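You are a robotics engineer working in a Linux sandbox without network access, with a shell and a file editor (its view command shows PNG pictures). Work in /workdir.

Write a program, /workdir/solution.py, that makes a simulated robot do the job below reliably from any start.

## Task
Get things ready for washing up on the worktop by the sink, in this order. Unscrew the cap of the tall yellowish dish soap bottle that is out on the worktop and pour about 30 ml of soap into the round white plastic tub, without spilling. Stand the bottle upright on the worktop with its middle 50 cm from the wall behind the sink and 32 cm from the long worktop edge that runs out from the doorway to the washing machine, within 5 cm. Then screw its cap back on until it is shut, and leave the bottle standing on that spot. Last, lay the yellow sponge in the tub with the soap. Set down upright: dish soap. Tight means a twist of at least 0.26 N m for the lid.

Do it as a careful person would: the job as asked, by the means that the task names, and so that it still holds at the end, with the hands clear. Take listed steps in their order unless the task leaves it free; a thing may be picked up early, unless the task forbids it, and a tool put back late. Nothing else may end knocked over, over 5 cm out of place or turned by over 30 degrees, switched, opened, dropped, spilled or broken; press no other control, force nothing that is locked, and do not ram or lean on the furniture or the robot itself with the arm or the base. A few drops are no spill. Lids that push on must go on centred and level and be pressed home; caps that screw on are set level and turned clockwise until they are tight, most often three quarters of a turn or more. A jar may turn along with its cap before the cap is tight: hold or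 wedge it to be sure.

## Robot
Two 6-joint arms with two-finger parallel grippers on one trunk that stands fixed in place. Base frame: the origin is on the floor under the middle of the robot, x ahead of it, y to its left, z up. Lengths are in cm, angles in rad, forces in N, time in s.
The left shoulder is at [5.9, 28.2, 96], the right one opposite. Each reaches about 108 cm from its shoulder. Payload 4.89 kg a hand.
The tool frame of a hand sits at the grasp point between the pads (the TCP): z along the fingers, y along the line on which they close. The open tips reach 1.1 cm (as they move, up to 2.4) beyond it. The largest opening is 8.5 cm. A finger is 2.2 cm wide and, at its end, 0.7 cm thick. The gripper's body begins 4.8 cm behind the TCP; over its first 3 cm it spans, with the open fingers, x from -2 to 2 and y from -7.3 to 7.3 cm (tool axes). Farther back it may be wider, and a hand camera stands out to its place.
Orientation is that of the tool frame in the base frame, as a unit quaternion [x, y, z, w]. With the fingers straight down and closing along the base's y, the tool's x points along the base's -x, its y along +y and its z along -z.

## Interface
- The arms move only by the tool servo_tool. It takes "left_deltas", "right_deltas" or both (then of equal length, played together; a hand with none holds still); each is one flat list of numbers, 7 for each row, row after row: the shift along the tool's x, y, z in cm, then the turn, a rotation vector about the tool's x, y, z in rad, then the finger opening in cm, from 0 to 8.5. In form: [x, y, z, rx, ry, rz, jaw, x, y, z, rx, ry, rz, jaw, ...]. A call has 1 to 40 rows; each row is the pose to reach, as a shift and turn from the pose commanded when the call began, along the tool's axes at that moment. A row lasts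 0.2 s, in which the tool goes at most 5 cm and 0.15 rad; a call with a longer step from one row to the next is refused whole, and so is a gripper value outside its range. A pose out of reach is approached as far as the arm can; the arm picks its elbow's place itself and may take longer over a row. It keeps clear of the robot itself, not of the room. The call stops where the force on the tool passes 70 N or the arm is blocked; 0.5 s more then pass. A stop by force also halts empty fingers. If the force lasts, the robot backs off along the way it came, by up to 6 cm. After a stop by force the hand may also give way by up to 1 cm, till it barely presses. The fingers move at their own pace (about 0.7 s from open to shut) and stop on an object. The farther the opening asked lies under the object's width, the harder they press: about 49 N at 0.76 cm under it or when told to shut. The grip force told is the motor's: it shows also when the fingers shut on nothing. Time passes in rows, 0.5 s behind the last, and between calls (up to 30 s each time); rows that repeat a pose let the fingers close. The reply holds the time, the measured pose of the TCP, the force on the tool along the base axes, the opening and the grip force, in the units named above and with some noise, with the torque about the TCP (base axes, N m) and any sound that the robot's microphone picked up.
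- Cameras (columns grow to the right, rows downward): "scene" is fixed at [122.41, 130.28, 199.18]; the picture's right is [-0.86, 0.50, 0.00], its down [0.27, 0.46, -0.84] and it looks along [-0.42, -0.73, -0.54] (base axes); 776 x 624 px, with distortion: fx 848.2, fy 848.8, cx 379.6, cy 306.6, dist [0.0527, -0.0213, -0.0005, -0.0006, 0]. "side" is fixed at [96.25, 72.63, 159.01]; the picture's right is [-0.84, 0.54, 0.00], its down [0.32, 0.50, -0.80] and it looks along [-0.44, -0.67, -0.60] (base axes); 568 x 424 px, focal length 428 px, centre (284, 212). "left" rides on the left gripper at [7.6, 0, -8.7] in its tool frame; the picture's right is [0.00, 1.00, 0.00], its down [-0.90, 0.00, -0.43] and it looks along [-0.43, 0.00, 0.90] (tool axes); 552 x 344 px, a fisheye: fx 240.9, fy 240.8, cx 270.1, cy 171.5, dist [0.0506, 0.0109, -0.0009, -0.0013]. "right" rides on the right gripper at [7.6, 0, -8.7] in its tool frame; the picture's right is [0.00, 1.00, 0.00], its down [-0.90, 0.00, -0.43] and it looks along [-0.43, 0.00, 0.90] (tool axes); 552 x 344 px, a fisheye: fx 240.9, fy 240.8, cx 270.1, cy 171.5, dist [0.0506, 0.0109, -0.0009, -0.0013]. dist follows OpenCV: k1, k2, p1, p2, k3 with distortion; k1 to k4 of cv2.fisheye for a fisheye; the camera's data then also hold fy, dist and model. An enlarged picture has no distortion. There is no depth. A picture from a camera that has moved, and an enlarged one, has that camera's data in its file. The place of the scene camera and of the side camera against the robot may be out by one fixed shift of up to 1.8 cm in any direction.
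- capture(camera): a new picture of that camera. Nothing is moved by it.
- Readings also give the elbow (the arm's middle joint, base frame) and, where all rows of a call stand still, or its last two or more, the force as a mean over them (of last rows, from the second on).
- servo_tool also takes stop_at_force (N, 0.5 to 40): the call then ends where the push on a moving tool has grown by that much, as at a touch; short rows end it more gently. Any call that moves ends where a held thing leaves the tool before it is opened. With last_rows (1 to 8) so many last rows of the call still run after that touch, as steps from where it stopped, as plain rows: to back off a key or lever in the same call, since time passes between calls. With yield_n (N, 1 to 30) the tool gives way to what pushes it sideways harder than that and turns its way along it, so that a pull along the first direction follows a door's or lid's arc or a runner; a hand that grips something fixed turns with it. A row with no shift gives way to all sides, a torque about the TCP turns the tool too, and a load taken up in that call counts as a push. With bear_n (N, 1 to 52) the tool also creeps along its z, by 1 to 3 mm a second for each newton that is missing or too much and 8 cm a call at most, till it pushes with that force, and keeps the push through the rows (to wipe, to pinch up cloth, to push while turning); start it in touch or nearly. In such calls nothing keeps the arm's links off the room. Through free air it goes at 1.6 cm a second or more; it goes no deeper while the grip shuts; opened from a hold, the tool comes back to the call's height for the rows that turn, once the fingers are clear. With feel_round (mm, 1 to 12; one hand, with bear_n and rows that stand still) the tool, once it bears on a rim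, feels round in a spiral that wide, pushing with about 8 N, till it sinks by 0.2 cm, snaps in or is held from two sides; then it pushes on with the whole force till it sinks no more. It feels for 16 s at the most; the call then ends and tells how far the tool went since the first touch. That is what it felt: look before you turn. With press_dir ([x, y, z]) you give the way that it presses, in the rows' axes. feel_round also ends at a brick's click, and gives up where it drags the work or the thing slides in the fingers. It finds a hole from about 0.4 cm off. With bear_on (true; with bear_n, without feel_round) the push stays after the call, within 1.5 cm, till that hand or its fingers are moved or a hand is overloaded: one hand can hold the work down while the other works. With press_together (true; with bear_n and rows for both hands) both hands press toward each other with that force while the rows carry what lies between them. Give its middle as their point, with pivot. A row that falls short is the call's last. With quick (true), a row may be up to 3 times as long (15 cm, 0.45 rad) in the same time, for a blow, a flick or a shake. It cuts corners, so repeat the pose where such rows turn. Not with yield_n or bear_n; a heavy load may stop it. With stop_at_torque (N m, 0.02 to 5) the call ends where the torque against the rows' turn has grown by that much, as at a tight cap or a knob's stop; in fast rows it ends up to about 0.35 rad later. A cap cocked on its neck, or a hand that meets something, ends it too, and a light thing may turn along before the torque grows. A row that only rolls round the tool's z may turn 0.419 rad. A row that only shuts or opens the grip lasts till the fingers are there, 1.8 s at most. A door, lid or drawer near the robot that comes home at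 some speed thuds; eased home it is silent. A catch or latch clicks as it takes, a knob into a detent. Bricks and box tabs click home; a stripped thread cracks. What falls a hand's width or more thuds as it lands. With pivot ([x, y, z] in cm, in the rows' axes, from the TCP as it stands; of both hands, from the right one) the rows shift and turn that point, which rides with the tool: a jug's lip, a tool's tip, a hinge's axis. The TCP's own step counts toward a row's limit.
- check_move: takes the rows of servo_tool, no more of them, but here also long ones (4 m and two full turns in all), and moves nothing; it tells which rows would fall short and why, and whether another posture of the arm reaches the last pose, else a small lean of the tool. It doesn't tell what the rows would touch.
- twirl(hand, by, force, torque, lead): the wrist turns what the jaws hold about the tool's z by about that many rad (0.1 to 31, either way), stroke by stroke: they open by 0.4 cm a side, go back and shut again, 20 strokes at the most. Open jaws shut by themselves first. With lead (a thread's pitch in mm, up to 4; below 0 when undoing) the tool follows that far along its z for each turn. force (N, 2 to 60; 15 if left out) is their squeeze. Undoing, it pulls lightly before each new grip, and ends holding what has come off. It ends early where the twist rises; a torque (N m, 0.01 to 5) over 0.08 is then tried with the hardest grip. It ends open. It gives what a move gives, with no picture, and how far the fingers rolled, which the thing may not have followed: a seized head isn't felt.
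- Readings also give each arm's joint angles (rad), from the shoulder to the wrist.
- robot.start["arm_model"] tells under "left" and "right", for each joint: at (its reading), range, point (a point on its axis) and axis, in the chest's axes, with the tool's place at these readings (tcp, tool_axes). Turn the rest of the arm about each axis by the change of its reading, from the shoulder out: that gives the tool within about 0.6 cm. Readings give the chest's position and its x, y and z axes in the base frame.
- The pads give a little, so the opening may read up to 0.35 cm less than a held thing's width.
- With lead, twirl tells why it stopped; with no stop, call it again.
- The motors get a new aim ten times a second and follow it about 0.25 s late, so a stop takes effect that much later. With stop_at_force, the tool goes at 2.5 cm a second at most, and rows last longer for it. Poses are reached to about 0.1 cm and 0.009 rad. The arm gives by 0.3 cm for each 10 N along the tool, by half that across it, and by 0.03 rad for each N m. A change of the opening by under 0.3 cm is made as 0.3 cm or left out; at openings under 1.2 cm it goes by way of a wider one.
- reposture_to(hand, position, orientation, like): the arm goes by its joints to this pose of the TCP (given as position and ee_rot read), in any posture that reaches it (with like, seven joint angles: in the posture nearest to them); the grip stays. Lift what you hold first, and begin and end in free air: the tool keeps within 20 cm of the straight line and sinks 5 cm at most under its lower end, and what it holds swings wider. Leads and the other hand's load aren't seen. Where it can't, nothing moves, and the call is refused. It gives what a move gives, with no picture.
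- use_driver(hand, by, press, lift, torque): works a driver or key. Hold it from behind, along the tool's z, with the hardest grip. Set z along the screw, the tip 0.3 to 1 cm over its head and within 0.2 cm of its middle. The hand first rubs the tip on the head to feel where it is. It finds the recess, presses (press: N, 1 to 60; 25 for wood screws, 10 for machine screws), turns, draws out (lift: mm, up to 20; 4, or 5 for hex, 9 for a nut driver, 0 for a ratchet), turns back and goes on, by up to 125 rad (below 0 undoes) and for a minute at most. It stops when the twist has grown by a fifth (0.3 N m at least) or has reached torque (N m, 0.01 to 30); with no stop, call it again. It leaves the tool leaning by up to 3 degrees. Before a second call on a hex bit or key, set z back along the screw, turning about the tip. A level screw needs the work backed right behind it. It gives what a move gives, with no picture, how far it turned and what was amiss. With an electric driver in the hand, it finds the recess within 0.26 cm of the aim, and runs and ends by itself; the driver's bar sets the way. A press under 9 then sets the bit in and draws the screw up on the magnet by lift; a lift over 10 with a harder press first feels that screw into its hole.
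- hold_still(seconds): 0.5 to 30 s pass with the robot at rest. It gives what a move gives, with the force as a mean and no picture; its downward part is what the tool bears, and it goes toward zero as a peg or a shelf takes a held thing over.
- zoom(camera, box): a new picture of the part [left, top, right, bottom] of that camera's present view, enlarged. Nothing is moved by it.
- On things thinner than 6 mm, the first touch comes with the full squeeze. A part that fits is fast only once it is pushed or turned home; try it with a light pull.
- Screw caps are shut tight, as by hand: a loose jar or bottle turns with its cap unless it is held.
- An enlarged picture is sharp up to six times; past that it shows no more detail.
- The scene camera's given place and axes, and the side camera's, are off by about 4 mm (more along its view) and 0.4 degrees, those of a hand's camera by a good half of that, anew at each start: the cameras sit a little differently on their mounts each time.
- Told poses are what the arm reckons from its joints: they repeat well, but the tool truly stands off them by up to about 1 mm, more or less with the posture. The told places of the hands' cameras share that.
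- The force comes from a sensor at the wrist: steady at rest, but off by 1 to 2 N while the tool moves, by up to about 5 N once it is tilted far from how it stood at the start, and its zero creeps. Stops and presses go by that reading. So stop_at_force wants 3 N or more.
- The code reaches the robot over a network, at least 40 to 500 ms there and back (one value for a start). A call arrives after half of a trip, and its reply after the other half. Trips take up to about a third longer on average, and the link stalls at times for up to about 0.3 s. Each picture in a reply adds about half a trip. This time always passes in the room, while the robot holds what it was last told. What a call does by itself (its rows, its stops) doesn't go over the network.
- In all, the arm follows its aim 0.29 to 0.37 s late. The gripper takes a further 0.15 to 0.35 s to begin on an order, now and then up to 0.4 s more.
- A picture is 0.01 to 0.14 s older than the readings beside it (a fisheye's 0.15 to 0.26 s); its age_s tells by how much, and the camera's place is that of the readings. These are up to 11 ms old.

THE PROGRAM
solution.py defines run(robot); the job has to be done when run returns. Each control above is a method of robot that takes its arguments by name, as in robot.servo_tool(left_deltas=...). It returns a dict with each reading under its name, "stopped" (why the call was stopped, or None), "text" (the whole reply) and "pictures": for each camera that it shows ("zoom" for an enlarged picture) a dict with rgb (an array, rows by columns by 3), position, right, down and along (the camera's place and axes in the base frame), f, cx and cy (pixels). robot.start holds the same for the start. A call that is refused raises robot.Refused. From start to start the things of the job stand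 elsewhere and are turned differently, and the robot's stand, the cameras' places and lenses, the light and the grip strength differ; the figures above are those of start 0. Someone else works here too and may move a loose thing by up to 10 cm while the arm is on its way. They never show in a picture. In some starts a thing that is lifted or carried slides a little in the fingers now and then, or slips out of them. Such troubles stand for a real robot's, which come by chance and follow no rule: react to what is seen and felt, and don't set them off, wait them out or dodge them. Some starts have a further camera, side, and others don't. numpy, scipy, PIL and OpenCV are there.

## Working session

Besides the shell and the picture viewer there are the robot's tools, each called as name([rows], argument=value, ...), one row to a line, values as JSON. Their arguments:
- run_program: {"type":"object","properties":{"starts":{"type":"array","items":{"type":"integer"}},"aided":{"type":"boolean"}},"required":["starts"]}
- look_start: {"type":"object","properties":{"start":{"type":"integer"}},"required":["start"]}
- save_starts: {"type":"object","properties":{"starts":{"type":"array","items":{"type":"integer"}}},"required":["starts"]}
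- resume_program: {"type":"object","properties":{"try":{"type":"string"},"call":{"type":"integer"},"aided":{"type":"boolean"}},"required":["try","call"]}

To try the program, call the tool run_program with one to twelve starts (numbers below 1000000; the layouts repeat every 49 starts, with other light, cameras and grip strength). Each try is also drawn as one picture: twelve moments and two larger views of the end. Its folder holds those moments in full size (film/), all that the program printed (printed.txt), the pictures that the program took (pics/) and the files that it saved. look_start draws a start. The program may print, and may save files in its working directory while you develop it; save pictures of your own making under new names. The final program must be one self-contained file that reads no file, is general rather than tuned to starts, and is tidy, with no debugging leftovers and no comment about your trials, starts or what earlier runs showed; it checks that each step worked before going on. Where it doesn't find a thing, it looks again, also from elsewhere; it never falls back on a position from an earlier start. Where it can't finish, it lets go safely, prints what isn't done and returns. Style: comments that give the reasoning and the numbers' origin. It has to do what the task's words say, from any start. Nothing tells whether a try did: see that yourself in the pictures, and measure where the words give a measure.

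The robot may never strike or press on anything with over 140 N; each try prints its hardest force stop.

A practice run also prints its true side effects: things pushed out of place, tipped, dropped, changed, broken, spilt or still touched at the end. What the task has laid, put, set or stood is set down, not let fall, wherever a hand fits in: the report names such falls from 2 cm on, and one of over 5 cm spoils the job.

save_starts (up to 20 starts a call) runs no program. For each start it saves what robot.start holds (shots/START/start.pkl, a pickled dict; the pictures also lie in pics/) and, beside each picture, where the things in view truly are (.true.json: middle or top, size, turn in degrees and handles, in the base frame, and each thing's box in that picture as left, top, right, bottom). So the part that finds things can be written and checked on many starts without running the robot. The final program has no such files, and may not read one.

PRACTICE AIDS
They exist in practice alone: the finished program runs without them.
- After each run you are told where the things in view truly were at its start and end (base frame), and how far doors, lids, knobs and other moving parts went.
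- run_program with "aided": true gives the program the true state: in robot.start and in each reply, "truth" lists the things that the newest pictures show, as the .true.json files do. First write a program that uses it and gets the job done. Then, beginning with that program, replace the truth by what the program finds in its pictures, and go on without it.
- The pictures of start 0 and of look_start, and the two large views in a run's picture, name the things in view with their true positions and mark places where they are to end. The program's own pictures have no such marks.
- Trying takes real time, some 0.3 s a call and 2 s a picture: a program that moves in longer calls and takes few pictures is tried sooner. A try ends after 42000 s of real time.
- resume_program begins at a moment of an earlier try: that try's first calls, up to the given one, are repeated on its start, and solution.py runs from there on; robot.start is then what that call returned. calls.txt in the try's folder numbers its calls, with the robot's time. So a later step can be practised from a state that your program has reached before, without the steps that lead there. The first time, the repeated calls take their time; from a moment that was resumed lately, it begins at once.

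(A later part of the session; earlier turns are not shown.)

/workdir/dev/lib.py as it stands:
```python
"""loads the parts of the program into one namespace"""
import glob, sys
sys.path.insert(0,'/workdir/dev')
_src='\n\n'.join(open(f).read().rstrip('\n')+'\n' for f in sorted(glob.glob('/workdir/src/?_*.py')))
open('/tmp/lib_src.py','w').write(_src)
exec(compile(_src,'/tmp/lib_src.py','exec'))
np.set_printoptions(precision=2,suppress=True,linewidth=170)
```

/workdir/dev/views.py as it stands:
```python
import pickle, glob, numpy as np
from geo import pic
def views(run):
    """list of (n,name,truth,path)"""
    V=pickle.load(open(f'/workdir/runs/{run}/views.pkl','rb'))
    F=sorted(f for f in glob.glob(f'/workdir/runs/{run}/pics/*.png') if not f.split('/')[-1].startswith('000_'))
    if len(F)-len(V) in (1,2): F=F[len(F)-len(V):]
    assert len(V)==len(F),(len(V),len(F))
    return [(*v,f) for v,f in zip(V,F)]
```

```bash
cd /workdir && cat src/i_shut.py src/j_sponge.py src/k_end.py; cat dev/h_log.py dev/h_all.py dev/summ.py
```

```text
    # ------------------------------------------------------------ shutting the bottle

    def centre_cap(self):
        """Brings the held cap level over the neck; returns its middle and the ring's, or None.

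        Both are measured in the same picture, so the camera's own error drops out.
        """
        left, ring = self.left, at(self.room.things["bottle"], RING_Z)
        in_hand = np.array([0.0, 0.0, PADS])
        for _ in range(TRIES):
            cap = left.pose[0] + left.pose[1] @ in_hand
            view = left.look(np.vstack([rings(ring, [(-0.3, 2.0)]), rings(cap, [(1, 1.9)])]))
            seen_ring, seen_cap = find_round(view, RING, ring), find_round(view, CAP, cap)
            if not (seen_ring and seen_cap):
                left.shift(0.4 * UP)
                continue
            (ring, _), (cap, axes) = seen_ring, seen_cap
            in_hand = (cap - left.pose[0]) @ left.pose[1]
            tilt = np.cross(axes[:, 2], UP)
            tilt *= np.linalg.norm(tilt) > rad(2.5)      # less is within the fit's error
            if apart(cap, ring) < 0.1 and not tilt.any():
                return cap, ring
            left.move(shifted(turned(left.aim, cap, turn(tilt, 1)), at(ring - cap, 0)))
        return None

    def seat_cap(self):
        """Sets the held cap onto the neck; returns its middle, or None if it didn't go on.

        The cap has 0.1 cm of play on the neck. Its place is least sure along the camera's
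        view, so where it meets the lip, it is set a little farther off, then a little nearer.
        """
        left, place = self.left, self.room.things["bottle"]
        middle = bearing(BASE["left"], place)
        left.travel(cap_grip(at(place, CAP_Z + 4.5), middle), step=2)
        left.move(cap_grip(at(place, CAP_Z + 3), middle + STROKE))
        for beyond in (0.04, 0.12, -0.04):
            centred = self.centre_cap()
            if not centred:
                break
            (cap, ring), start = centred, left.pose
            # Over the ring, the cap's middle is 1.55 cm on the thread and 2.6 on the lip.
            left.shift(ring + beyond * heading(middle + STROKE) + 2.9 * UP - cap, step=0.8)
            met = left.lower(2.0, force=4)
            cap = cap + left.pose[0] - start[0]
            if met and cap[2] - ring[2] < 2.0:
                return cap
            left.move(start, step=0.8)
        left.shift(1.5 * UP)
        return None

    def tighten(self, cap):
        """Turns the seated cap clockwise until it is tight; tells whether it got so.

        That takes about three quarters of a turn. A cap that jams much sooner is cocked, one
        that never does has missed the thread: either is taken off again.
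        """
        left, middle = self.left, bearing(BASE["left"], self.room.things["bottle"])
        angle = 0.0
        for stroke in range(8):
            if stroke:
                cap = self.regrip_cap(cap, middle + STROKE)
            start = left.aim
            # Slow rows, so that the twist grows little more while the stop takes effect.
            rows = [shifted(turned(start, cap, turn(UP, -2 * STROKE * share)), -RISE * share * UP)
                    for share in np.linspace(0, 1, 31)[1:]]
            stopped = left.play(rows, stop_at_torque=TIGHT)
            angle += Rotation.from_matrix(start[1].T @ left.pose[1]).magnitude()
            cap = cap - RISE * UP
            if stopped:
                if "torque" in stopped and angle > rad(200):
                    self.room.shut = True
                    return True
                break
        self.loosen(cap)
        return False

    def shut(self):
        """Fetches the cap and screws it on while the right hand holds the bottle."""
        room = self.room
        for _ in range(TRIES):
            try:
                if apart(room.things["bottle"], room.goal) > 3.5:
                    self.stand_at_goal()
                upright, lean = self.pick_cap()
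                cap = self.seat_cap() if upright else None
                if cap is not None and self.tighten(cap):
                    break
                self.put_cap_down(lean)         # for a fresh grip
            except Slipped:
                self.recover_cap()
        else:
            raise Trouble("the cap could not be screwed on")
        self.let_go()
        self.keep_bottle()

    def keep_bottle(self):
        """Looks that the shut bottle stands at the goal, and carries it back if it was moved."""
        room = self.room
        self.left.jaw = CAP_OPEN        # shut fingers would hide the cap from the camera
        for _ in range(TRIES):
            self.search("bottle", "tub")
            cap = room.things["bottle"]
            if apart(cap, room.goal) < 3.8:     # the task's 5 cm, less the errors of the pictures
                return
            place = best_of([(self.passing(place), cost, at(place, CAP_Z))
                             for place, cost in self.goal_places()], "put the bottle back")
            self.carry_by_cap(bearing(BASE["left"], cap), bearing(BASE["left"], place), place)
        raise Trouble("the bottle does not stay on its spot")
    # ------------------------------------------------------------ the sponge

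    def sponge_room(self, hand, name, azimuth, lean):
        """The least gap for the hand that takes the sponge, or that lets go of it in the tub."""
        place = self.room.things[name]
        grip = sponge_grip(place if name == "sponge" else at(place, RELEASE_Z), azimuth, lean)
        poses = [grip, backed(grip, 6), shifted(grip, 6 * UP)]
        if name == "tub":       # also high up for a look, and over its far side for pressing
            away = heading(bearing(BASE[hand.name], place))
            poses += [shifted(grip, 9 * UP), shifted(grip, 5 * UP + 3 * away)]
        return hand.clearance(poses, [name], load=(), jaw=OPEN if name == "sponge" else SPONGE_OPEN)

    def tub_options(self, hand, leans, azimuth):
        """Options of (azimuth, lean) for the hand in the tub; leaning and turning cost."""
        around = bearing(BASE[hand.name], self.room.things["tub"]) + rad(np.arange(-90, 91, 5))
        return [(self.sponge_room(hand, "tub", other, lean),
                 2 * lean + 0.3 * abs(wrap(other - azimuth)), (other, lean))
                for lean in leans for other in around]

    def plan_sponge(self, hand):
        """The azimuth and the lean for taking the sponge by its long sides."""
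        options = []
        for azimuth in self.room.turns["sponge"] + rad([0, 180]):
            for lean in SPONGE_LEANS:
                taking = self.sponge_room(hand, "sponge", azimuth, lean)
                if taking > 0:
                    options += [(min(taking, gap), cost, (azimuth, lean))
                                for gap, cost, _ in self.tub_options(hand, [lean], azimuth)]
        return best_of(options, "move the sponge")

    def hand_for_sponge(self):
        """The left hand, which is the farther from the door frame, unless it can't reach."""
        try:
            self.plan_sponge(self.left)
        except Trouble:
            self.left.rest()
            if self.right.flipped:
                self.right.change_wrist(flipped=False)
            return self.right
        self.right.rest()
        return self.left

    def pick_sponge(self, hand):
        """Takes the sponge; returns the hand's azimuth and lean."""
        things = self.room.things
        hand.jaw = OPEN
        for _ in range(TRIES):
            self.hover("sponge", hand, lambda middle: sponge_grip(middle, *self.plan_sponge(hand)))
            middle, (azimuth, lean) = things["sponge"], self.plan_sponge(hand)
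            grip = sponge_grip(middle, azimuth, lean)
            hand.travel(backed(grip, 6))
            if not hand.move(grip, step=1.0, stop_at_force=6):
                hand.grip(SPONGE_JAW)
                if hand.reading("grip_force") < 1.5:        # on its edge, it is that much narrower
                    hand.grip(SPONGE_JAW - SPONGE[1] + SPONGE[2])
                if hand.reading("grip_force") > 1.5:
                    del things["sponge"]
                    hand.holds = "sponge"
                    hand.load = as_load(hand.pose, [(middle + along * heading(azimuth), 2.7)
                                                    for along in (0, -2.5, 2.5)])
                    hand.shift(2.5 * UP, step=1.0)
                    return azimuth, lean
                hand.grip(OPEN)
            hand.move(backed(hand.aim, 6))
        raise Trouble("the sponge could not be picked up")

    def hover_over_tub(self, hand, plan):
        """Brings the hand straight over the tub, where its camera sees past fingers and sponge."""
        def grip(tub):
            return backed(sponge_grip(at(tub, RELEASE_Z + 9), *plan()), -6)

        self.hover("tub", hand, grip)

    def put_sponge(self, hand, taken, lean):
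        """Lowers the sponge into the tub, level and centred, for it only just fits."""
        def plan():
            return best_of(self.tub_options(hand, [lean], taken), "lay the sponge in the tub")

        self.hover_over_tub(hand, plan)
        (tcp, tool), tub = hand.pose, self.room.things["tub"]
        azimuth, middle = bearing(tool[:, 0], [0, 0]), tcp + tool @ hand.load[0][:3]
        middle, sag = find_held_sponge(hand.look(), middle, azimuth) or (middle, 0)
        level = turn(heading(azimuth - np.pi / 2), np.clip(sag, -0.2, 0.2))
        over = shifted(turned(hand.aim, middle, level), at(tub, TUB_RIM_Z + 2.5) - middle)
        hand.move(over, step=1.5)
        self.room.turns["sponge"] = azimuth
        hand.lower(hand.aim[0][2] - sponge_grip(at(tub, RELEASE_Z), azimuth, lean)[0][2], force=8)
        # The rim leaves the fingers little room, and a finger that brushes the sponge rolls it.
        hand.release(SPONGE_OPEN)
        hand.shift(0.7 * UP, step=0.4)
        hand.grip(SPONGE_OPEN + 0.8)
        hand.shift(5 * UP, step=1.0)

    def settle_sponge(self, hand):
        """Presses the sponge down, whose corners catch on the tub's sloping wall; tells whether
        it then lies within the tub."""
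        def plan():
            return best_of(self.tub_options(hand, SPONGE_LEANS, length), "reach into the tub")

        length = self.room.turns["sponge"]
        ends = [length, length + np.pi]
        hand.grip(PRESS_JAW)
        for _ in range(4):
            self.hover_over_tub(hand, plan)
            view, tub, (azimuth, lean) = hand.look(), self.room.things["tub"], plan()
            # Where the sponge seems to lie at the height of the rim: all within it, if it is down.
            seen = [view.on_level(patch, TUB_RIM_Z) - tub for patch in yellow_patches(view)]
            seen = [points for points in seen if np.linalg.norm(points.mean(axis=0)) < TUB_RIM]
            if not seen or len(seen[0]) < 300:
                return False
            outside = seen[0][np.linalg.norm(seen[0], axis=1) > TUB_RIM + 0.2]
            if not ends and len(outside) < 20:
                return True
            for end in ends or [bearing([0, 0], outside.mean(axis=0))]:
                # Leaning fingers pass the rim 3 cm above their tips, and need 2.2 cm to it.
                spot, slant = 2.6 * heading(end), 3 * np.tan(lean) * heading(azimuth)
                spot = slant + (spot - slant) * min(1, 3.3 / np.linalg.norm(spot - slant))
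                above = backed((tub + spot + 2.5 * UP, from_above(azimuth, lean)), 2.3)
                hand.move(above)
                hand.lower(6.0, force=8)
                hand.move(above, step=1.0)
            ends = []
        return False

    def lay_sponge(self):
        for _ in range(TRIES):
            self.search("sponge", "tub")
            hand = self.hand_for_sponge()
            try:
                self.put_sponge(hand, *self.pick_sponge(hand))
            except Slipped:             # it may have fallen into the tub or beside it
                hand.shift(3 * UP)
            settled = self.settle_sponge(hand)
            hand.rest()
            if settled:
                return
        raise Trouble("the sponge does not stay in the tub")
    # ------------------------------------------------------------ ending

    def let_go(self):
        """Opens the hands and draws them back from the standing bottle."""
        left, right = self.left, self.right
        if left.jaw < CAP_OPEN:
            left.release(CAP_OPEN)
            left.move(backed(left.aim, 6))
        if right.jaw < OPEN:
            right.release(OPEN)
            right.move(backed(right.aim, 12))
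        right.rest()

    def give_up(self):
        """Sets down what the hands hold, as well as that still goes, and lets go."""
        room, failures = self.room, (Trouble, self.robot.Refused)
        with suppress(*failures):
            if self.left.holds == "cap":
                self.put_cap_down(CAP_LEAN)
        with suppress(*failures):
            if self.right.holds == "bottle" and "bottle" not in room.things:
                elsewhere = [(place, 4) for place in self.bottle_places()]
                self.stand_bottle(self.goal_places() + elsewhere)
        for hand in (self.left, self.right):
            with suppress(*failures):
                if hand.holds and hand.holds not in room.things:
                    hand.lower(hand.pose[0][2] - WORKTOP)
        with suppress(*failures):
            self.let_go()
            self.left.rest()

    def finish(self):
        self.keep_bottle()
        self.left.rest()


def run(robot):
    job = Job(robot)
    steps = [("find the things", job.survey),
             ("unscrew the cap", job.unscrew),
             ("pour 30 ml of soap", job.pour),
             ("stand the bottle on its spot", job.stand_at_goal),
             ("screw the cap on", job.shut),
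             ("lay the sponge in the tub", job.lay_sponge),
             ("check the bottle's spot", job.finish)]
    for number, (_, step) in enumerate(steps):
        try:
            step()
        except (Trouble, robot.Refused) as trouble:
            if job.room:
                job.give_up()
            undone = ", ".join(name for name, _ in steps[number:])
            print(f"Stopped, since {trouble}. Not done: {undone}.")
            return
    print(f"Done, with {job.poured:.0f} ml poured.")
# ======== dev only ========
import pickle, time
np.set_printoptions(precision=2,suppress=True,linewidth=200)
TR={};LOG=open('log.txt','w')
def log(*a): print(*a,file=LOG,flush=True)
def say(*a): print(*a);log(*a)
class Proxy:
    def __init__(s,robot):
        s.r=robot;s.start=robot.start;s.Refused=robot.Refused;s.n=0;s.t=0;s.views=[];s.see(robot.start,'start',{})
    def see(s,r,name,k):
        s.t=r.get('time',s.t)
        for t in r.get('truth',[]):
            o=TR.get(t['name']);TR[t['name']]=t
            if o and t['name'] in('food tub','sponge','dish soap','lid') and 'centre' in t and np.linalg.norm(np.array(t['centre'])-o['centre'])>.6: log(f'   ~{t["name"]} now',t['centre'],t.get('yaw'),t.get('tilt'))
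        if r.get('pictures') and name!='start':
            s.views.append((s.n,name,{k:TR[k] for k in('food tub','sponge','dish soap','lid') if k in TR}))
        if name in('capture','zoom','start'): return
        ex=[l for l in r['text'].split('\n') if l and not l.startswith(('left_','right_','chest','time','left joints','right joints'))]
        log(f'   #{s.n} {s.t:.1f}',*[f"|{h[0]} {r[h+'_position']} F{r[h+'_force']} T{r[h+'_torque']} w{r[h+'_gripper_width']} g{r[h+'_grip_force']}" for h in('left','right') if h+'_deltas' in k or name!='servo_tool' or r.get('stopped')],[e[:260] for e in ex] or '')
    def __getattr__(s,name):
        def f(**k):
            r=getattr(s.r,name)(**k);s.n+=1;s.see(r,name,k);return r
        return f
NAMES={'bottle':'dish soap','tub':'food tub','sponge':'sponge','cap':'lid'}
_note=Job.note
def note(s,name,view):
    ok=_note(s,name,view);t=TR.get(NAMES[name])
    log(f'   #{s.robot.n} note',name,*(('err',s.room.things[name]-t['centre']) if t and ok else ()),*((s.room.things[name],np.round(s.room.turns[name],2)) if ok else ['NOT FOUND']));return ok
Job.note=note
def wrapf(name):
    f=globals()[name]
    def g(*a,**k):
        r=f(*a,**k);log('     ',name,'->',*((r[0],np.degrees(r[1][:2,2]).round(1)) if name=='find_round' and r else [r]));return r
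    globals()[name]=g
wrapf('find_round');wrapf('find_held_sponge');wrapf('find_soap')
def wrapm(cls,name):
    f=getattr(cls,name)
    def g(s,*a,**k):
        try: r=f(s,*a,**k)
        except Trouble as e: log(f'#{s.robot.n} {s.robot.t:.0f}s {name} !!',e);raise
        log(f'#{s.robot.n} {s.robot.t:.0f}s {name} ->',r);return r
    setattr(cls,name,g)
for n in vars(Job).copy():
    if n not in 'call note confirm spot station_clearance cap_room suits_cap bottle_pose holding tipped peeping plan_cap_grip plan_sponge sponge_room tub_options passing goal_places bottle_places __init__'.split() and callable(getattr(Job,n)): wrapm(Job,n)
def lid():
    l=TR.get('lid',{});b=TR.get('dish soap',{});log('   lid',l.get('centre'),l.get('yaw'),l.get('tilt'),'bottle',b.get('centre'),b.get('yaw'),b.get('tilt'))
def finish(p): pickle.dump(p.views,open('views.pkl','wb'))
_run=run
def run(robot):
    P=Proxy(robot)
    try: _run(P);lid()
    finally: finish(P)
"""summary of dev runs: python3 dev/summ.py 027"""
import sys,glob,re,os
for d in sorted(glob.glob('/workdir/runs/*')):
    run=os.path.basename(d)
    if not any(run.startswith(a) for a in sys.argv[1:]): continue
    L=open(d+'/log.txt').read()
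    soap=[float(x) for x in re.findall(r'find_soap -> ([\d.]+)',L)]
    print('==',run,'ml',[round((s-soap[0])*20.7,1) for s in soap],'seat tries',L.count('centre_cap ->'),'carries',L.count('carry_by_cap ->'),'NF',re.findall(r'#(\d+) note (\w+) NOT',L),'None',re.findall(r'(find_\w+) -> None',L),'tight',re.findall(r'tighten -> (\w+)',L),'settle',re.findall(r'settle_sponge -> (\w+)',L))
    for l in L.split('\n'):
        if '!!' in l or 'take_cap -> False' in l or 'grip_bottle -> False' in l or 'dip -> False' in l or re.search('thud|crack|sound|left the tool',l): print('    ',re.sub(r'\|[lr] .*\[["\']','',l)[:170])
```

```bash
cd /workdir && for d in runs/03[5-9]_*; do echo "$(basename $d) $(grep -B3 'find_held_sponge' $d/log.txt | grep -E '^   #[0-9]+ [0-9.]+ \|' | tail -1 | cut -c1-60) $(grep 'find_held_sponge' $d/log.txt | tr -s ' ')"; done; grep -n -B12 -A14 'find_held_sponge' runs/039_start419/log.txt | cut -c1-220
```

```text
035_start245   find_held_sponge -> (array([ 64.07, 3.52, 102.7 ]), np.float64(-0.02960249811996701))
035_start254   find_held_sponge -> (array([ 59.16, -7.22, 102.88]), np.float64(-0.020284196990293248))
035_start263   find_held_sponge -> (array([ 63. , -2.07, 102.99]), np.float64(0.029073219457398266))
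035_start269   find_held_sponge -> (array([ 49.64, -7.33, 102.92]), np.float64(0.030377217600700977))
035_start270   find_held_sponge -> (array([ 88.3 , -3.22, 102.7 ]), np.float64(0.032826668673970154))
035_start271   find_held_sponge -> (array([ 71.39, 5.12, 103.13]), np.float64(0.0372432973840316))
035_start272   find_held_sponge -> (array([ 54.55, 17.55, 102.76]), np.float64(-0.04786106114223993))
035_start274   find_held_sponge -> (array([ 63.86, 3.53, 102.99]), np.float64(0.04633132237120095))
035_start281   find_held_sponge -> (array([ 61. , 12.56, 102.83]), np.float64(-0.0112251969130426))
035_start282   find_held_sponge -> (array([ 65.67, 0.43, 102.65]), np.float64(0.042316493591936))
035_start283   find_held_sponge -> (array([ 57.11, 11.53, 102.72]), np.float64(0.013523109582850008))
035_start284   find_held_sponge -> (array([ 54.69, -3.34, 102.81]), np.float64(-0.03953048117457688))
036_start295   find_held_sponge -> (array([ 68.11, -11.78, 102.64]), np.float64(0.04219085314810167))
036_start296   find_held_sponge -> (array([ 85.45, -12.22, 102.92]), np.float64(0.02606676793852266))
036_start297   find_held_sponge -> (array([ 60.47, 1.19, 102.66]), np.float64(-0.013151994709790804))
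036_start298   find_held_sponge -> (array([ 71.78, 8.41, 103.19]), np.float64(0.061577861000055974))
036_start299   find_held_sponge -> (array([ 67.44, -9.57, 102.78]), np.float64(0.028629192905000794))
036_start300   find_held_sponge -> (array([ 59.82, 1.68, 103.18]), np.float64(0.05640474963402568))
036_start301   find_held_sponge -> (array([ 54.93, 0.89, 102.68]), np.float64(-0.041948245702127435))
036_start302   find_held_sponge -> (array([ 59.45, -4.77, 103.06]), np.float64(0.040491627587489094))
036_start304   find_held_sponge -> (array([ 85.46, -10.48, 102.86]), np.float64(0.0211945048659649))
036_start305   find_held_sponge -> (array([ 95.57, 9.07, 102.61]), np.float64(0.028334354439772065))
036_start306   find_held_sponge -> (array([ 66.9 , 4.34, 102.71]), np.float64(0.026098023432066644))
036_start307   find_held_sponge -> (array([ 64.62, 8.17, 102.84]), np.float64(0.04533469140111912))
037_start345   find_held_sponge -> (array([ 85.07, -11.98, 102.92]), np.float64(0.04098583020299371))
037_start347   find_held_sponge -> (array([ 70.9 , 8.12, 102.85]), np.float64(0.043170672250340276))
037_start353   find_held_sponge -> (array([ 85.35, -9.82, 102.97]), np.float64(0.05391177790173992))
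037_start354   find_held_sponge -> (array([ 94.4 , 9.63, 102.9 ]), np.float64(0.03559859187067121))
037_start357   find_held_sponge -> (array([ 80.32, -9.8 , 102.87]), np.float64(0.03027801010556785))
037_start358   find_held_sponge -> (array([ 77.15, -9.76, 102.43]), np.float64(-0.019625660677645755))
037_start363   find_held_sponge -> (array([ 88.18, -5.92, 103.16]), np.float64(-0.03769343560789047))
037_start364   find_held_sponge -> (array([ 81.79, -7.64, 102.8 ]), np.float64(0.03788455270592259))
037_start365   find_held_sponge -> (array([ 85.93, -4.98, 102.73]), np.float64(0.05180689807970379))
037_start366   find_held_sponge -> (array([ 85.64, -23.28, 103.57]), np.float64(-0.08690789066072489))
037_start368   find_held_sponge -> (array([ 87.8 , -4.4 , 102.61]), np.float64(0.035179073690369655))
037_start403   find_held_sponge -> (array([ 93.39, 9.62, 102.47]), np.float64(0.04656018611967615))
038_start359   find_held_sponge -> (array([ 60.44, 8.13, 102.88]), np.float64(0.029104395277788925))
038_start360   find_held_sponge -> (array([ 49.58, -5.21, 102.68]), np.float64(-0.037908416487127686))
038_start362   find_held_sponge -> (array([ 60.49, 7.35, 102.88]), np.float64(0.010529324297349527))
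038_start367   find_held_sponge -> (array([ 49.75, -6.89, 102.79]), np.float64(0.03751063460472344))
038_start369   find_held_sponge -> (array([ 71.3 , 4.73, 102.79]), np.float64(0.03824970484672106))
038_start371   find_held_sponge -> (array([ 66.8 , -3.02, 102.84]), np.float64(-0.0006248094421204991))
038_start373   find_held_sponge -> (array([ 71.07, -7.27, 102.8 ]), np.float64(0.020165880996457136))
038_start374   find_held_sponge -> (array([ 65.04, -1.62, 102.91]), np.float64(0.014297874917331508))
038_start375   find_held_sponge -> (array([ 59.82, 1.55, 103.15]), np.float64(0.03181848767479044))
038_start376   find_held_sponge -> (array([ 63.32, -6.46, 102.79]), np.float64(-0.004303326285494803))
038_start377   find_held_sponge -> (array([ 66.63, -0.5 , 102.81]), np.float64(-0.01882172039385801))
038_start378   find_held_sponge -> (array([ 59.09, 0.43, 102.97]), np.float64(0.025510481163752406))
039_start396   find_held_sponge -> (array([ 70.75, 7.9 , 102.84]), np.float64(0.022395962497321207))
039_start400   find_held_sponge -> (array([ 60.15, -4.82, 103.03]), np.float64(0.04499935391793601))
039_start405   find_held_sponge -> (array([ 63.63, 7.94, 103.03]), np.float64(0.013730420567246418))
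039_start408   find_held_sponge -> (array([ 59.99, 8.1 , 103.12]), np.float64(0.033412231939569596))
039_start409   find_held_sponge -> (array([ 49.13, -5.08, 103.03]), np.float64(-0.0015620856731330163))
039_start419   find_held_sponge -> (array([ 54.94, 16.04, 103.08]), np.float64(0.22415414913061008))
039_start420   find_held_sponge -> (array([ 67.29, -2.47, 102.87]), np.float64(0.050635444144301496))
039_start421   find_held_sponge -> (array([ 63.59, 3.64, 102.78]), np.float64(0.046514964322063757))
039_start422   find_held_sponge -> (array([ 71.09, -6.72, 102.97]), np.float64(0.05203187538686622))
039_start423   find_held_sponge -> (array([ 64.65, -1.84, 102.86]), np.float64(0.0052836727789574885))
039_start429   find_held_sponge -> (array([ 66.11, 0.79, 102.73]), np.float64(0.040905130082834786))
039_start452   find_held_sponge -> (array([ 94.78, 9. , 102.93]), np.float64(0.03518550687512806))
200-   #137 357.5 |l [65.21, -22.09, 101.2] F[-0.9, 0.2, 0.2] T[-0.02, -0.13, 0.01] w8.51 g0.1 
201-   #138 note sponge [ 65.09 -23.53  93.14] 1.59
202-#138 358s hover -> None
203-   #139 360.2 |l [65.12, -22.28, 101.3] F[-0.4, 0.2, 0.5] T[-0.04, -0.07, 0.0] w8.51 g0.1 
204-   #140 363.5 |l [65.05, -23.31, 95.43] F[-0.5, -0.1, 1.0] T[0.03, -0.07, -0.01] w8.51 g0.1 
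205-   #141 365.3 |l [65.03, -23.33, 95.6] F[-1.1, -0.2, 3.2] T[0.09, -0.11, 0.01] w4.12 g6.0 
206-   #142 367.0 |l [65.05, -23.32, 97.87] F[-0.3, -0.1, -0.5] T[-0.01, -0.05, -0.02] w4.12 g3.6 
207-#142 367s pick_sponge -> (np.float64(4.731608367418392), np.float64(0.17453292519943295))
208-   #143 372.7 |l [54.72, 17.84, 106.01] F[-0.4, -1.1, -0.1] T[0.15, -0.07, 0.0] w4.12 g4.4 
209-   #144 note tub [54.55 17.75 97.  ] [0. 0. 1.]
210-#144 373s hover -> None
211-#144 373s hover_over_tub -> None
212:      find_held_sponge -> (array([ 54.94,  16.04, 103.08]), np.float64(0.22415414913061008))
213-   #146 375.8 |l [54.31, 20.1, 102.03] F[-1.6, -1.4, 1.8] T[0.19, -0.23, 0.08] w4.12 g4.4 
214-   #147 381.5 |l [54.31, 20.02, 97.2] F[-1.0, -2.0, 6.1] T[0.16, -0.17, 0.06] w4.16 g6.0 
215-   #148 383.8 |l [54.34, 19.99, 97.18] F[-1.4, -0.7, 0.6] T[0.13, -0.19, 0.07] w6.71 g0.0 
216-   #149 385.3 |l [54.37, 20.09, 97.66] F[-1.5, -1.0, -0.1] T[0.11, -0.21, 0.05] w6.71 g0.1 
217-   #150 387.0 |l [54.38, 20.1, 97.67] F[-1.3, -0.7, 0.1] T[0.09, -0.17, 0.05] w7.56 g0.1 
218-   #151 389.5 |l [54.28, 20.11, 102.7] F[-1.3, -0.8, -0.2] T[0.09, -0.2, 0.05] w7.56 g0.1 
219-#151 390s put_sponge -> None
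220-   #152 391.5 |l [54.28, 20.11, 102.69] F[-1.1, -0.8, -0.1] T[0.11, -0.17, 0.03] w2.0 g0.1 
221-   #153 394.2 |l [54.6, 17.73, 105.99] F[-0.2, 0.0, 0.1] T[0.0, -0.04, -0.02] w2.0 g0.0 
222-   #154 note tub [54.55 19.95 97.  ] [0. 0. 1.]
223-   #155 396.9 |l [54.5, 19.96, 105.99] F[0.0, -0.4, 0.5] T[0.06, -0.03, 0.0] w2.0 g0.0 
224-   #156 note tub [54.55 20.25 97.  ] [0. 0. 1.]
225-#156 397s hover -> None
226-#156 397s hover_over_tub -> None
```

```bash
cd /workdir && python3 dev/summ.py 035 036 037 038 039 | grep == | cut -c1-90; cat dev/t_soapview.py; ls runs/039_start419 runs/039_start419/pics | head -80
```

```text
== 035_start245 ml [0.0, 18.6, 29.0] seat tries 1 carries 1 NF [] None [] tight ['True'] s
== 035_start254 ml [0.0, 18.2, 30.6] seat tries 1 carries 0 NF [('153', 'bottle')] None []
== 035_start263 ml [0.0, 21.9, 29.0] seat tries 1 carries 0 NF [] None [] tight ['True'] s
== 035_start269 ml [0.0, 19.0, 31.5] seat tries 1 carries 1 NF [('6', 'bottle'), ('10', 'b
== 035_start270 ml [0.0, 27.3, 28.6] seat tries 1 carries 1 NF [('167', 'bottle')] None []
== 035_start271 ml [0.0, 19.5, 31.5] seat tries 1 carries 0 NF [('164', 'bottle')] None []
== 035_start272 ml [0.0, 19.0, 30.2] seat tries 1 carries 1 NF [('6', 'bottle'), ('10', 'b
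== 035_start274 ml [0.0, 17.8, 31.0] seat tries 1 carries 1 NF [] None [] tight ['True'] s
== 035_start281 ml [0.0, 17.8, 31.0] seat tries 1 carries 0 NF [] None [] tight ['True'] s
== 035_start282 ml [0.0, 18.2, 28.2] seat tries 1 carries 1 NF [('6', 'bottle'), ('10', 'b
== 035_start283 ml [0.0, 19.5, 29.8] seat tries 1 carries 1 NF [('165', 'bottle')] None []
== 035_start284 ml [0.0, 18.2, 36.0] seat tries 1 carries 1 NF [] None [] tight ['True'] s
== 036_start295 ml [0.0, 19.0, 30.2] seat tries 1 carries 1 NF [] None [] tight ['True'] s
== 036_start296 ml [0.0, 19.0, 28.6] seat tries 1 carries 1 NF [] None [] tight ['True'] s
== 036_start297 ml [0.0, 14.1, 33.9] seat tries 1 carries 1 NF [] None [] tight ['True'] s
== 036_start298 ml [0.0, 19.9, 29.8] seat tries 1 carries 1 NF [] None [] tight ['True'] s
== 036_start299 ml [0.0, 19.0, 29.4] seat tries 1 carries 1 NF [] None [] tight ['True'] s
== 036_start300 ml [0.0, 17.8, 31.5] seat tries 1 carries 0 NF [] None [] tight ['True'] s
== 036_start301 ml [0.0, 19.0, 32.7] seat tries 1 carries 1 NF [] None [] tight ['True'] s
== 036_start302 ml [0.0, 18.6, 29.8] seat tries 2 carries 1 NF [] None [] tight ['True'] s
== 036_start304 ml [0.0, 20.3, 29.0] seat tries 1 carries 1 NF [] None [] tight ['True'] s
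== 036_start305 ml [0.0, 19.9, 30.6] seat tries 1 carries 1 NF [('131', 'tub'), ('137', 't
== 036_start306 ml [0.0, 20.3, 27.3] seat tries 1 carries 1 NF [] None [] tight ['True'] s
== 036_start307 ml [0.0, 17.4, 30.2] seat tries 2 carries 1 NF [] None [] tight ['True'] s
== 037_start345 ml [0.0, 17.8, 36.4] seat tries 1 carries 1 NF [] None [] tight ['True'] s
== 037_start347 ml [0.0, 18.2, 29.0] seat tries 1 carries 1 NF [] None [] tight ['True'] s
== 037_start353 ml [0.0, 20.7, 29.8] seat tries 1 carries 1 NF [] None [] tight ['True'] s
== 037_start354 ml [0.0, 18.6, 30.6] seat tries 1 carries 1 NF [('168', 'tub')] None [] ti
== 037_start357 ml [0.0, 17.8, 30.2] seat tries 1 carries 1 NF [] None [] tight ['True'] s
== 037_start358 ml [0.0, 20.7, 29.8] seat tries 1 carries 0 NF [] None [] tight ['True'] s
== 037_start363 ml [0.0, 20.3, 29.4] seat tries 1 carries 1 NF [] None [] tight ['True'] s
== 037_start364 ml [0.0, 19.9, 29.8] seat tries 1 carries 1 NF [] None [] tight ['True'] s
== 037_start365 ml [0.0, 18.6, 29.0] seat tries 1 carries 1 NF [] None [] tight ['True'] s
== 037_start366 ml [0.0, 20.7, 31.9] seat tries 1 carries 1 NF [] None [] tight ['True'] s
== 037_start368 ml [0.0, 19.0, 30.2] seat tries 1 carries 1 NF [] None [] tight ['True'] s
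== 037_start403 ml [0.0, 19.5, 30.2] seat tries 1 carries 1 NF [('6', 'bottle'), ('11', 'b
== 038_start359 ml [0.0, 19.0, 30.2] seat tries 1 carries 1 NF [] None [] tight ['True'] s
== 038_start360 ml [0.0, 19.0, 29.0] seat tries 1 carries 1 NF [('6', 'bottle'), ('10', 'b
== 038_start362 ml [0.0, 21.1, 29.8] seat tries 1 carries 1 NF [] None [] tight ['True'] s
== 038_start367 ml [0.0, 17.4, 36.4] seat tries 1 carries 1 NF [] None [] tight ['True'] s
== 038_start369 ml [0.0, 25.3, 43.9] seat tries 1 carries 0 NF [] None [] tight ['True'] s
== 038_start371 ml [0.0, 19.5, 31.5] seat tries 1 carries 1 NF [('6', 'bottle'), ('13', 'b
== 038_start373 ml [0.0, 17.8, 29.8] seat tries 1 carries 1 NF [('6', 'bottle'), ('10', 'b
== 038_start374 ml [0.0, 17.8, 31.0] seat tries 1 carries 4 NF [] None [] tight ['True'] s
== 038_start375 ml [0.0, 18.6, 29.4] seat tries 1 carries 1 NF [] None [] tight ['True'] s
== 038_start376 ml [0.0, 19.0, 29.8] seat tries 1 carries 1 NF [] None [] tight ['True'] s
== 038_start377 ml [0.0, 20.3, 28.2] seat tries 1 carries 1 NF [] None [] tight ['True'] s
== 038_start378 ml [0.0, 19.0, 29.4] seat tries 1 carries 1 NF [] None [] tight ['True'] s
== 039_start396 ml [0.0, 17.8, 28.2] seat tries 1 carries 1 NF [] None [] tight ['True'] s
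== 039_start400 ml [0.0, 19.0, 29.4] seat tries 1 carries 1 NF [] None [] tight ['True'] s
== 039_start405 ml [0.0, 18.6, 28.2] seat tries 1 carries 1 NF [] None [] tight ['True'] s
== 039_start408 ml [0.0, 19.5, 29.4] seat tries 1 carries 1 NF [] None [] tight ['True'] s
== 039_start409 ml [0.0, 17.8, 32.3] seat tries 1 carries 1 NF [] None [] tight ['True'] s
== 039_start419 ml [0.0, 18.6, 37.7] seat tries 1 carries 1 NF [] None [] tight ['True'] s
== 039_start420 ml [0.0, 20.7, 28.2] seat tries 1 carries 1 NF [] None [] tight ['True'] s
== 039_start421 ml [0.0, 17.4, 21.1, 34.8] seat tries 1 carries 1 NF [] None [] tight ['Tr
== 039_start422 ml [0.0, 19.5, 30.6] seat tries 1 carries 1 NF [] None [] tight ['True'] s
== 039_start423 ml [0.0, 19.5, 31.0] seat tries 1 carries 1 NF [] None [] tight ['True'] s
== 039_start429 ml [0.0, 19.5, 37.3] seat tries 1 carries 1 NF [] None [] tight ['True'] s
== 039_start452 ml [0.0, 17.0, 29.8] seat tries 1 carries 1 NF [('166', 'tub')] None [] ti
import sys,re; sys.path.insert(0,'/workdir/dev')
from lib import *
from views import views; from mont import mont; from geo import pic
ims=[];lab=[]
for r in sys.argv[1:]:
    L=open(f'/workdir/runs/{r}/log.txt').read()
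    for m in re.finditer(r'find_round -> \[(.*?)\] \[(.*?)\]\n.*\n\s+find_soap -> (\S+)\n#(\d+)',L):
        v=[v for v in views(r) if v[0]==int(m[4])][0];p=pic(v[3]);V=View(p);im=p['rgb'].copy()
        ring=np.array(m[1].split(),float);l=rad(np.array(m[2].split(),float));ax=np.r_[l,1]
        im=np.clip((im-np.percentile(im,1))*255/(np.percentile(im,99)-np.percentile(im,1)),0,255).astype(np.uint8)
        a=rad(np.linspace(-70,70,9));arc=np.c_[np.cos(a),np.sin(a),0*a]*[*(BODY-.1),0]@turn(UP,bearing([0,0],V.axes[2])).T
        for q in V.pixels(ring-float(m[3])*ax+arc): cv2.circle(im,tuple(q.astype(int)),2,(255,0,0),-1)
        ims.append(im);lab.append(f'{r} {float(m[3]):.2f}')
mont(ims,'/tmp/m.png',3,0.8,lab)
runs/039_start419:
calls.txt
film
film.png
log.txt
pics
printed.txt
solution.py
views.pkl

runs/039_start419/pics:
000_left.json
000_left.png
000_right.json
000_right.png
000_scene.json
000_scene.png
000_side.json
000_side.png
009_left.json
009_left.png
010_zoom.json
010_zoom.png
011_zoom.json
011_zoom.png
012_zoom.json
012_zoom.png
015_zoom.json
015_zoom.png
016_zoom.json
016_zoom.png
018_zoom.json
018_zoom.png
021_zoom.json
021_zoom.png
033_zoom.json
033_zoom.png
034_zoom.json
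034_zoom.png
038_zoom.json
038_zoom.png
040_zoom.json
040_zoom.png
044_zoom.json
044_zoom.png
047_zoom.json
047_zoom.png
083_zoom.json
083_zoom.png
091_zoom.json
091_zoom.png
092_zoom.json
092_zoom.png
096_right.json
096_right.png
101_zoom.json
101_zoom.png
102_zoom.json
102_zoom.png
107_right.json
107_right.png
112_zoom.json
112_zoom.png
113_zoom.json
113_zoom.png
116_zoom.json
116_zoom.png
124_zoom.json
124_zoom.png
128_zoom.json
128_zoom.png
136_zoom.json
136_zoom.png
138_zoom.json
138_zoom.png
165_left.json
165_left.png
166_zoom.json
166_zoom.png
167_zoom.json
```

```bash
cd /workdir && python3 dev/t_soapview.py 039_start421 039_start419 039_start429 && grep -E "find_round|find_soap" runs/039_start421/log.txt | head -20; grep -E "find_round|find_soap" runs/039_start419/log.txt | head -12;  grep -E "find_round|find_soap" runs/039_start429/log.txt | head -12
```

```text
      find_round -> [ 53.65   9.09 118.79] [ 0.  -0.7]
      find_soap -> 12.539999999999871
      find_round -> [ 53.37   9.21 118.51] [0.2 0.1]
      find_soap -> 13.379999999999853
      find_round -> [ 53.32   9.11 118.48] [0.8 0.8]
      find_soap -> 13.55999999999985
      find_round -> [ 53.36   9.21 118.56] [-1.3 -0.7]
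      find_soap -> 14.219999999999835
      find_round -> [ 84.71  10.32 113.06] [1.6 0.6]
      find_round -> [ 85.63  10.   109.84] [-0.7 -0.4]
      find_round -> [ 85.52   9.93 113.74] [0. 1.]
      find_round -> [ 85.61  10.02 109.84] [-0.6 -0.4]
      find_round -> [ 85.62  10.   113.74] [0.3 0.9]
      find_round -> [ 43.24  20.16 118.52] [-0.2 -0.9]
      find_soap -> 11.019999999999904
      find_round -> [ 43.36  20.43 118.57] [-0.   0.2]
      find_soap -> 11.919999999999884
      find_round -> [ 43.32  20.33 118.44] [ 0.1 -0.2]
      find_soap -> 12.839999999999865
      find_round -> [ 79.85  14.83 113.36] [-1.6 -1. ]
      find_round -> [ 79.65  14.95 110.4 ] [-0.9  1.1]
      find_round -> [ 79.87  14.79 114.22] [0.1 0.5]
      find_round -> [ 79.65  14.95 110.38] [-0.9  1.1]
      find_round -> [ 79.66  14.91 114.23] [0.1 1.1]
      find_round -> [ 54.73   6.75 118.89] [1.3 1.3]
      find_soap -> 9.75999999999993
      find_round -> [ 55.26   6.82 118.46] [-0.1  0.1]
      find_soap -> 10.69999999999991
      find_round -> [ 55.2    6.91 118.44] [ 0.2 -0. ]
      find_soap -> 11.559999999999892
      find_round -> [ 79.96   4.21 113.37] [0.1 0.1]
      find_round -> [ 80.63   5.08 110.17] [-0.6  0.7]
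      find_round -> [ 80.1    4.72 114.12] [-0.1  1.3]
      find_round -> [ 80.66   5.11 110.14] [-1.   0.5]
      find_round -> [ 80.65   5.09 114.  ] [0.  1.2]
```

View /tmp/m.png

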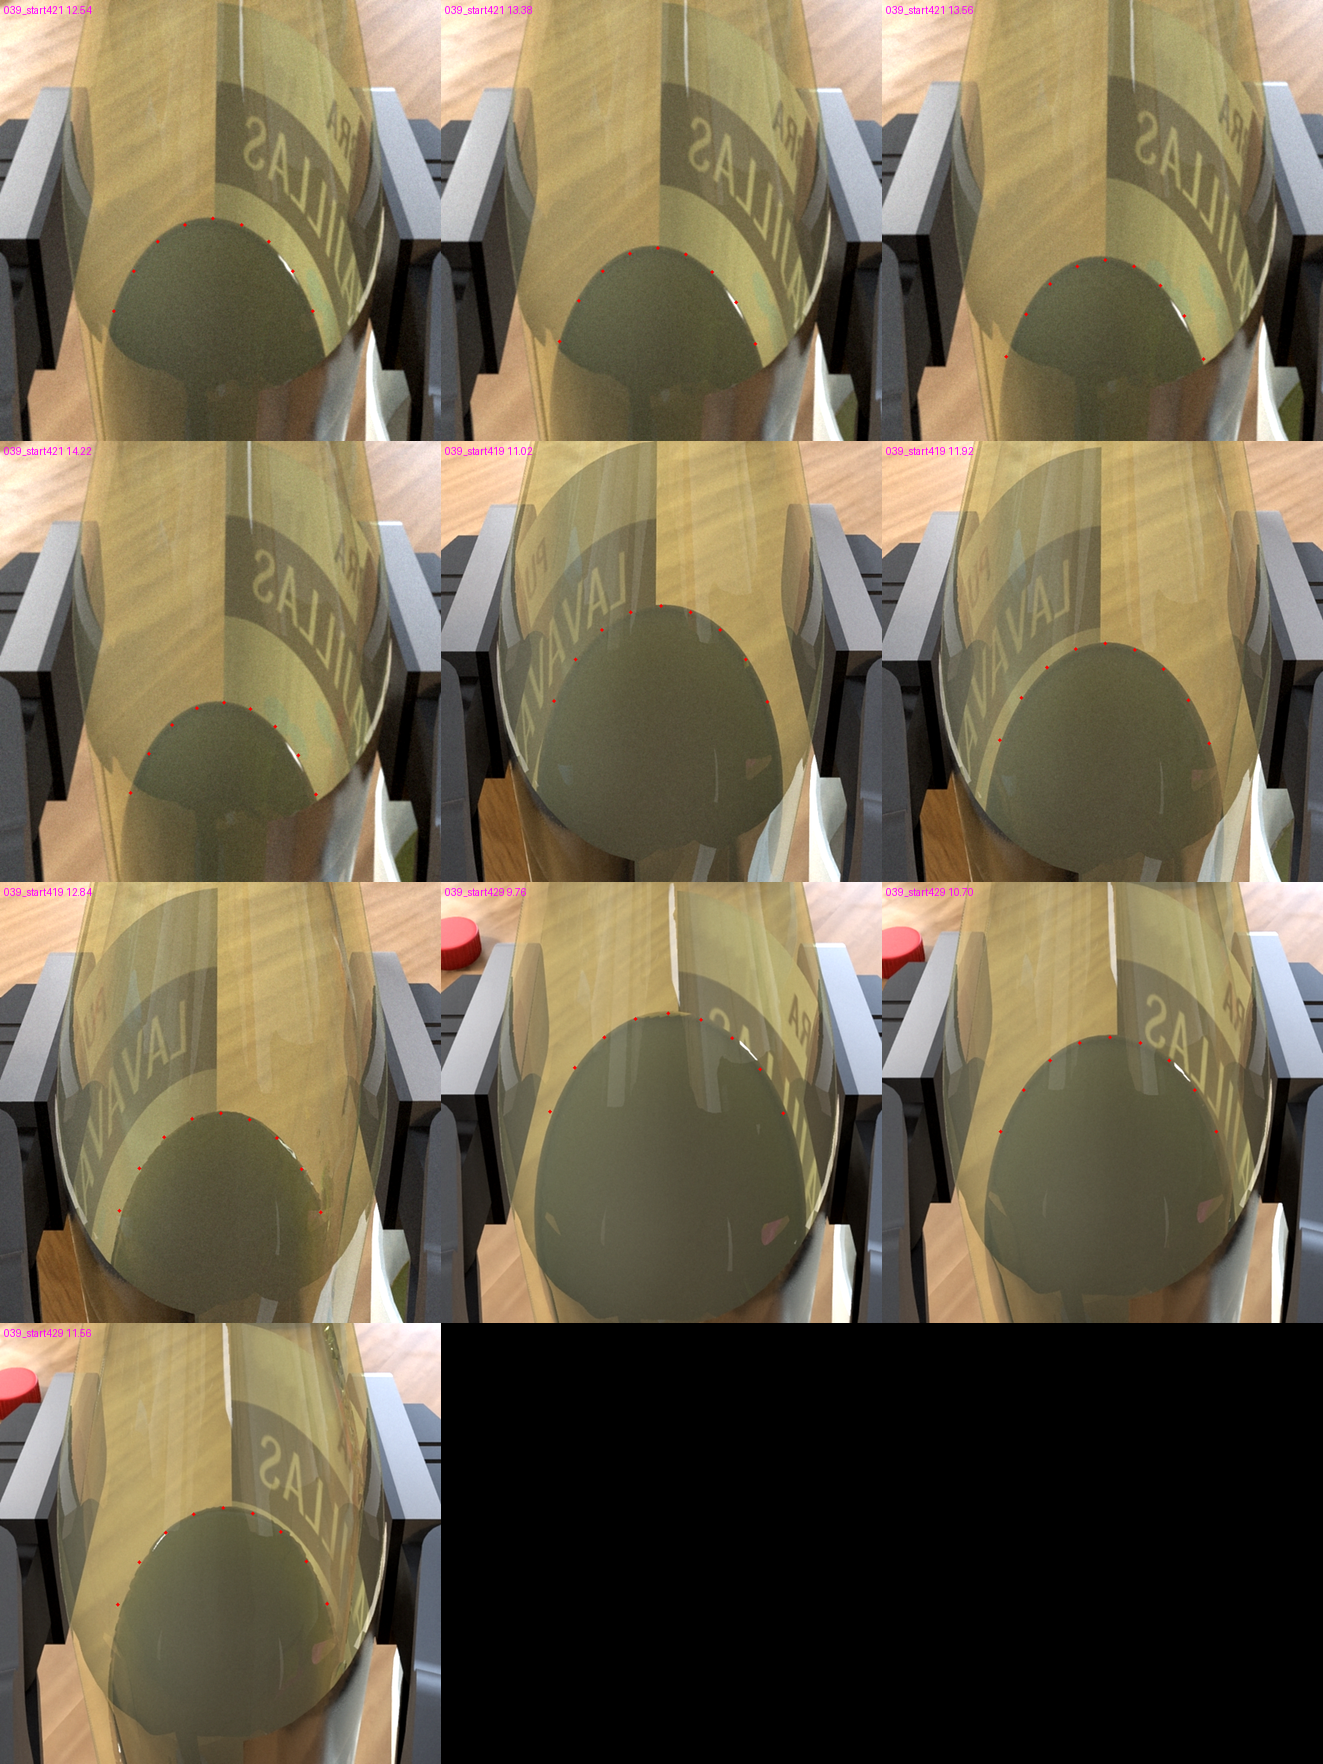

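```bash
cd /workdir && sed -n 140,150p runs/039_start419/calls.txt | cut -c1-200; mkdir -p dev/bak/src_039 && cp src/*.py dev/bak/src_039/; cp solution.py dev/bak/solution_039.py
cat > solution.py <<'E'
def run(robot):
    robot.capture(camera="left")
E
```

```text
140 363.5 s servo_tool
141 365.3 s servo_tool
142 367.0 s servo_tool
143 372.7 s servo_tool
144 372.9 s zoom
145 373.7 s capture
146 375.8 s servo_tool
147 381.5 s servo_tool
148 383.8 s servo_tool
149 385.3 s servo_tool
150 387.0 s servo_tool
```

resume_program(try="039_start419", call=144)

```text
start 419: the program ran to its end; ended at 374 s after 1 calls; force stops 0; side effects: sponge is still touched; picture: runs/040_start419/film.png
truly, at the start (base frame, cm): dish soap middle [66.5, 59.3, 101.0], turned -138.0 degrees; food tub middle [54.6, 17.5, 93.5], turned -30.0 degrees; sink side worktop top [74.0, 6.0, 90.0], turned 180.0 degrees; sponge middle [65.0, -23.5, 93.0]; lid middle [66.5, 59.3, 111.5], turned -138.0 degrees
truly, at the end (base frame, cm): dish soap middle [79.4, 14.7, 101.0], turned -165.0 degrees; food tub middle [54.6, 17.5, 93.5], turned -30.0 degrees; sink side worktop top [74.0, 6.0, 90.0], turned 180.0 degrees; sponge middle [54.7, 17.6, 102.9]; lid middle [79.4, 14.7, 111.6], turned -131.0 degrees; cleaning cloth middle [63.5, -21.9, 90.7], its own corners [[73.4, -10.5, 90.4], [71.1, -16.2, 90.8], [61.7, -32.4, 90.2], [71.9, -31.3, 90.3]], 60% lying open
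truly, parts that move: coffee mill crank turns from 0 (shut) to 360 (open) degrees: -0 at the start, -0 to -0 on the way, -0 at the end; coffee mill drawer slides from 0 (shut) to 75 (open) mm: -0 at the start, -0 to -0 on the way, -0 at the end; citrus press lever turns from 0 (shut) to 76 (open) degrees: -0 at the start, -0 to -0 on the way, -0 at the end; bread grater crank turns from 0 (shut) to 360 (open) degrees: -0 at the start, -0 to -0 on the way, -0 at the end; spray trigger turns from 0 (shut) to 20 (open) degrees: -0 at the start, -0 to -0 on the way, -0 at the end
```

```bash
cd /workdir && cp dev/bak/solution_039.py solution.py; ls runs/040_start419/pics; cat dev/lib.py | head -30; cat dev/geo.py | head -40; cat dev/views.py
```

```text
181_zoom.json
181_zoom.png
182_left.json
182_left.png
"""loads the parts of the program into one namespace"""
import glob, sys
sys.path.insert(0,'/workdir/dev')
_src='\n\n'.join(open(f).read().rstrip('\n')+'\n' for f in sorted(glob.glob('/workdir/src/?_*.py')))
open('/tmp/lib_src.py','w').write(_src)
exec(compile(_src,'/tmp/lib_src.py','exec'))
np.set_printoptions(precision=2,suppress=True,linewidth=170)
import pickle, json, numpy as np, cv2
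def load(i):
    s=pickle.load(open(f'/workdir/shots/{i}/start.pkl','rb'))
    th={}
    for c in s['pictures']:
        for t in json.load(open(f'/workdir/shots/{i}/pics/000_{c}.true.json'))['things']: th[t['name']]=t
    W=np.array(th['sink side worktop']['top'][:2]); o=np.r_[W-[26,41],0]
    return s,th,o
def K(p): return np.array([[p['f'],0,p['cx']],[0,p.get('fy',p['f']),p['cy']],[0,0,1.]])
def Rm(p): return np.array([p['right'],p['down'],p['along']],float)
def rays(p,uv):
    uv=np.asarray(uv,float).reshape(-1,1,2)
    if p.get('model')=='fisheye': n=cv2.fisheye.undistortPoints(uv,K(p),np.array(p['dist'],float))
    elif 'dist' in p: n=cv2.undistortPoints(uv,K(p),np.array(p['dist'],float))
    else: n=cv2.undistortPoints(uv,K(p),None)
    d=np.c_[n.reshape(-1,2),np.ones(len(uv))]@Rm(p)
    return d/np.linalg.norm(d,axis=1,keepdims=True)
def proj(p,X):
    c=(np.asarray(X,float).reshape(-1,3)-p['position'])@Rm(p).T
    if p.get('model')=='fisheye':
        r=np.hypot(c[:,0],c[:,1]);th=np.arctan2(r,c[:,2]);k=p['dist']
        d=th*(1+k[0]*th**2+k[1]*th**4+k[2]*th**6+k[3]*th**8)/np.maximum(r,1e-9)
        return np.c_[p['cx']+p['f']*d*c[:,0],p['cy']+p['fy']*d*c[:,1]]
    return cv2.projectPoints(c,np.zeros(3),np.zeros(3),K(p),np.array(p.get('dist',[0]*5),float))[0].reshape(-1,2)
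def tri(obs):
    A=np.zeros((3,3));b=np.zeros(3);L=[]
    for i,cam,uv in obs:
        s,th,o=load(i);p=s['pictures'][cam];d=rays(p,uv)[0];M=np.eye(3)-np.outer(d,d);A+=M;b+=M@(p['position']-o);L.append((M,p['position']-o))
    X=np.linalg.solve(A,b)
    return np.round(X,1),[round(float(np.linalg.norm(M@(X-c))),1) for M,c in L]
def onz(i,cam,uv,z):
    s,th,o=load(i);p=s['pictures'][cam];d=rays(p,uv)[0]
    return np.round(p['position']+d*(z-p['position'][2])/d[2]-o,1)
from PIL import Image
def pic(path):
    p=json.load(open(path.replace('.png','.json')));p={k:(np.array(v) if isinstance(v,list) else v) for k,v in p.items()}
    p['rgb']=np.array(Image.open(path).convert('RGB'));return p
def ell(c,a,b,yaw,z,n=90):
    t=np.linspace(0,2*np.pi,n);y=np.radians(yaw)
    return np.c_[c[0]+a*np.cos(t)*np.cos(y)-b*np.sin(t)*np.sin(y),c[1]+a*np.cos(t)*np.sin(y)+b*np.sin(t)*np.cos(y),np.full(n,z)]
import pickle, glob, numpy as np
from geo import pic
def views(run):
    """list of (n,name,truth,path)"""
    V=pickle.load(open(f'/workdir/runs/{run}/views.pkl','rb'))
    F=sorted(f for f in glob.glob(f'/workdir/runs/{run}/pics/*.png') if not f.split('/')[-1].startswith('000_'))
    if len(F)-len(V) in (1,2): F=F[len(F)-len(V):]
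    assert len(V)==len(F),(len(V),len(F))
    return [(*v,f) for v,f in zip(V,F)]
```

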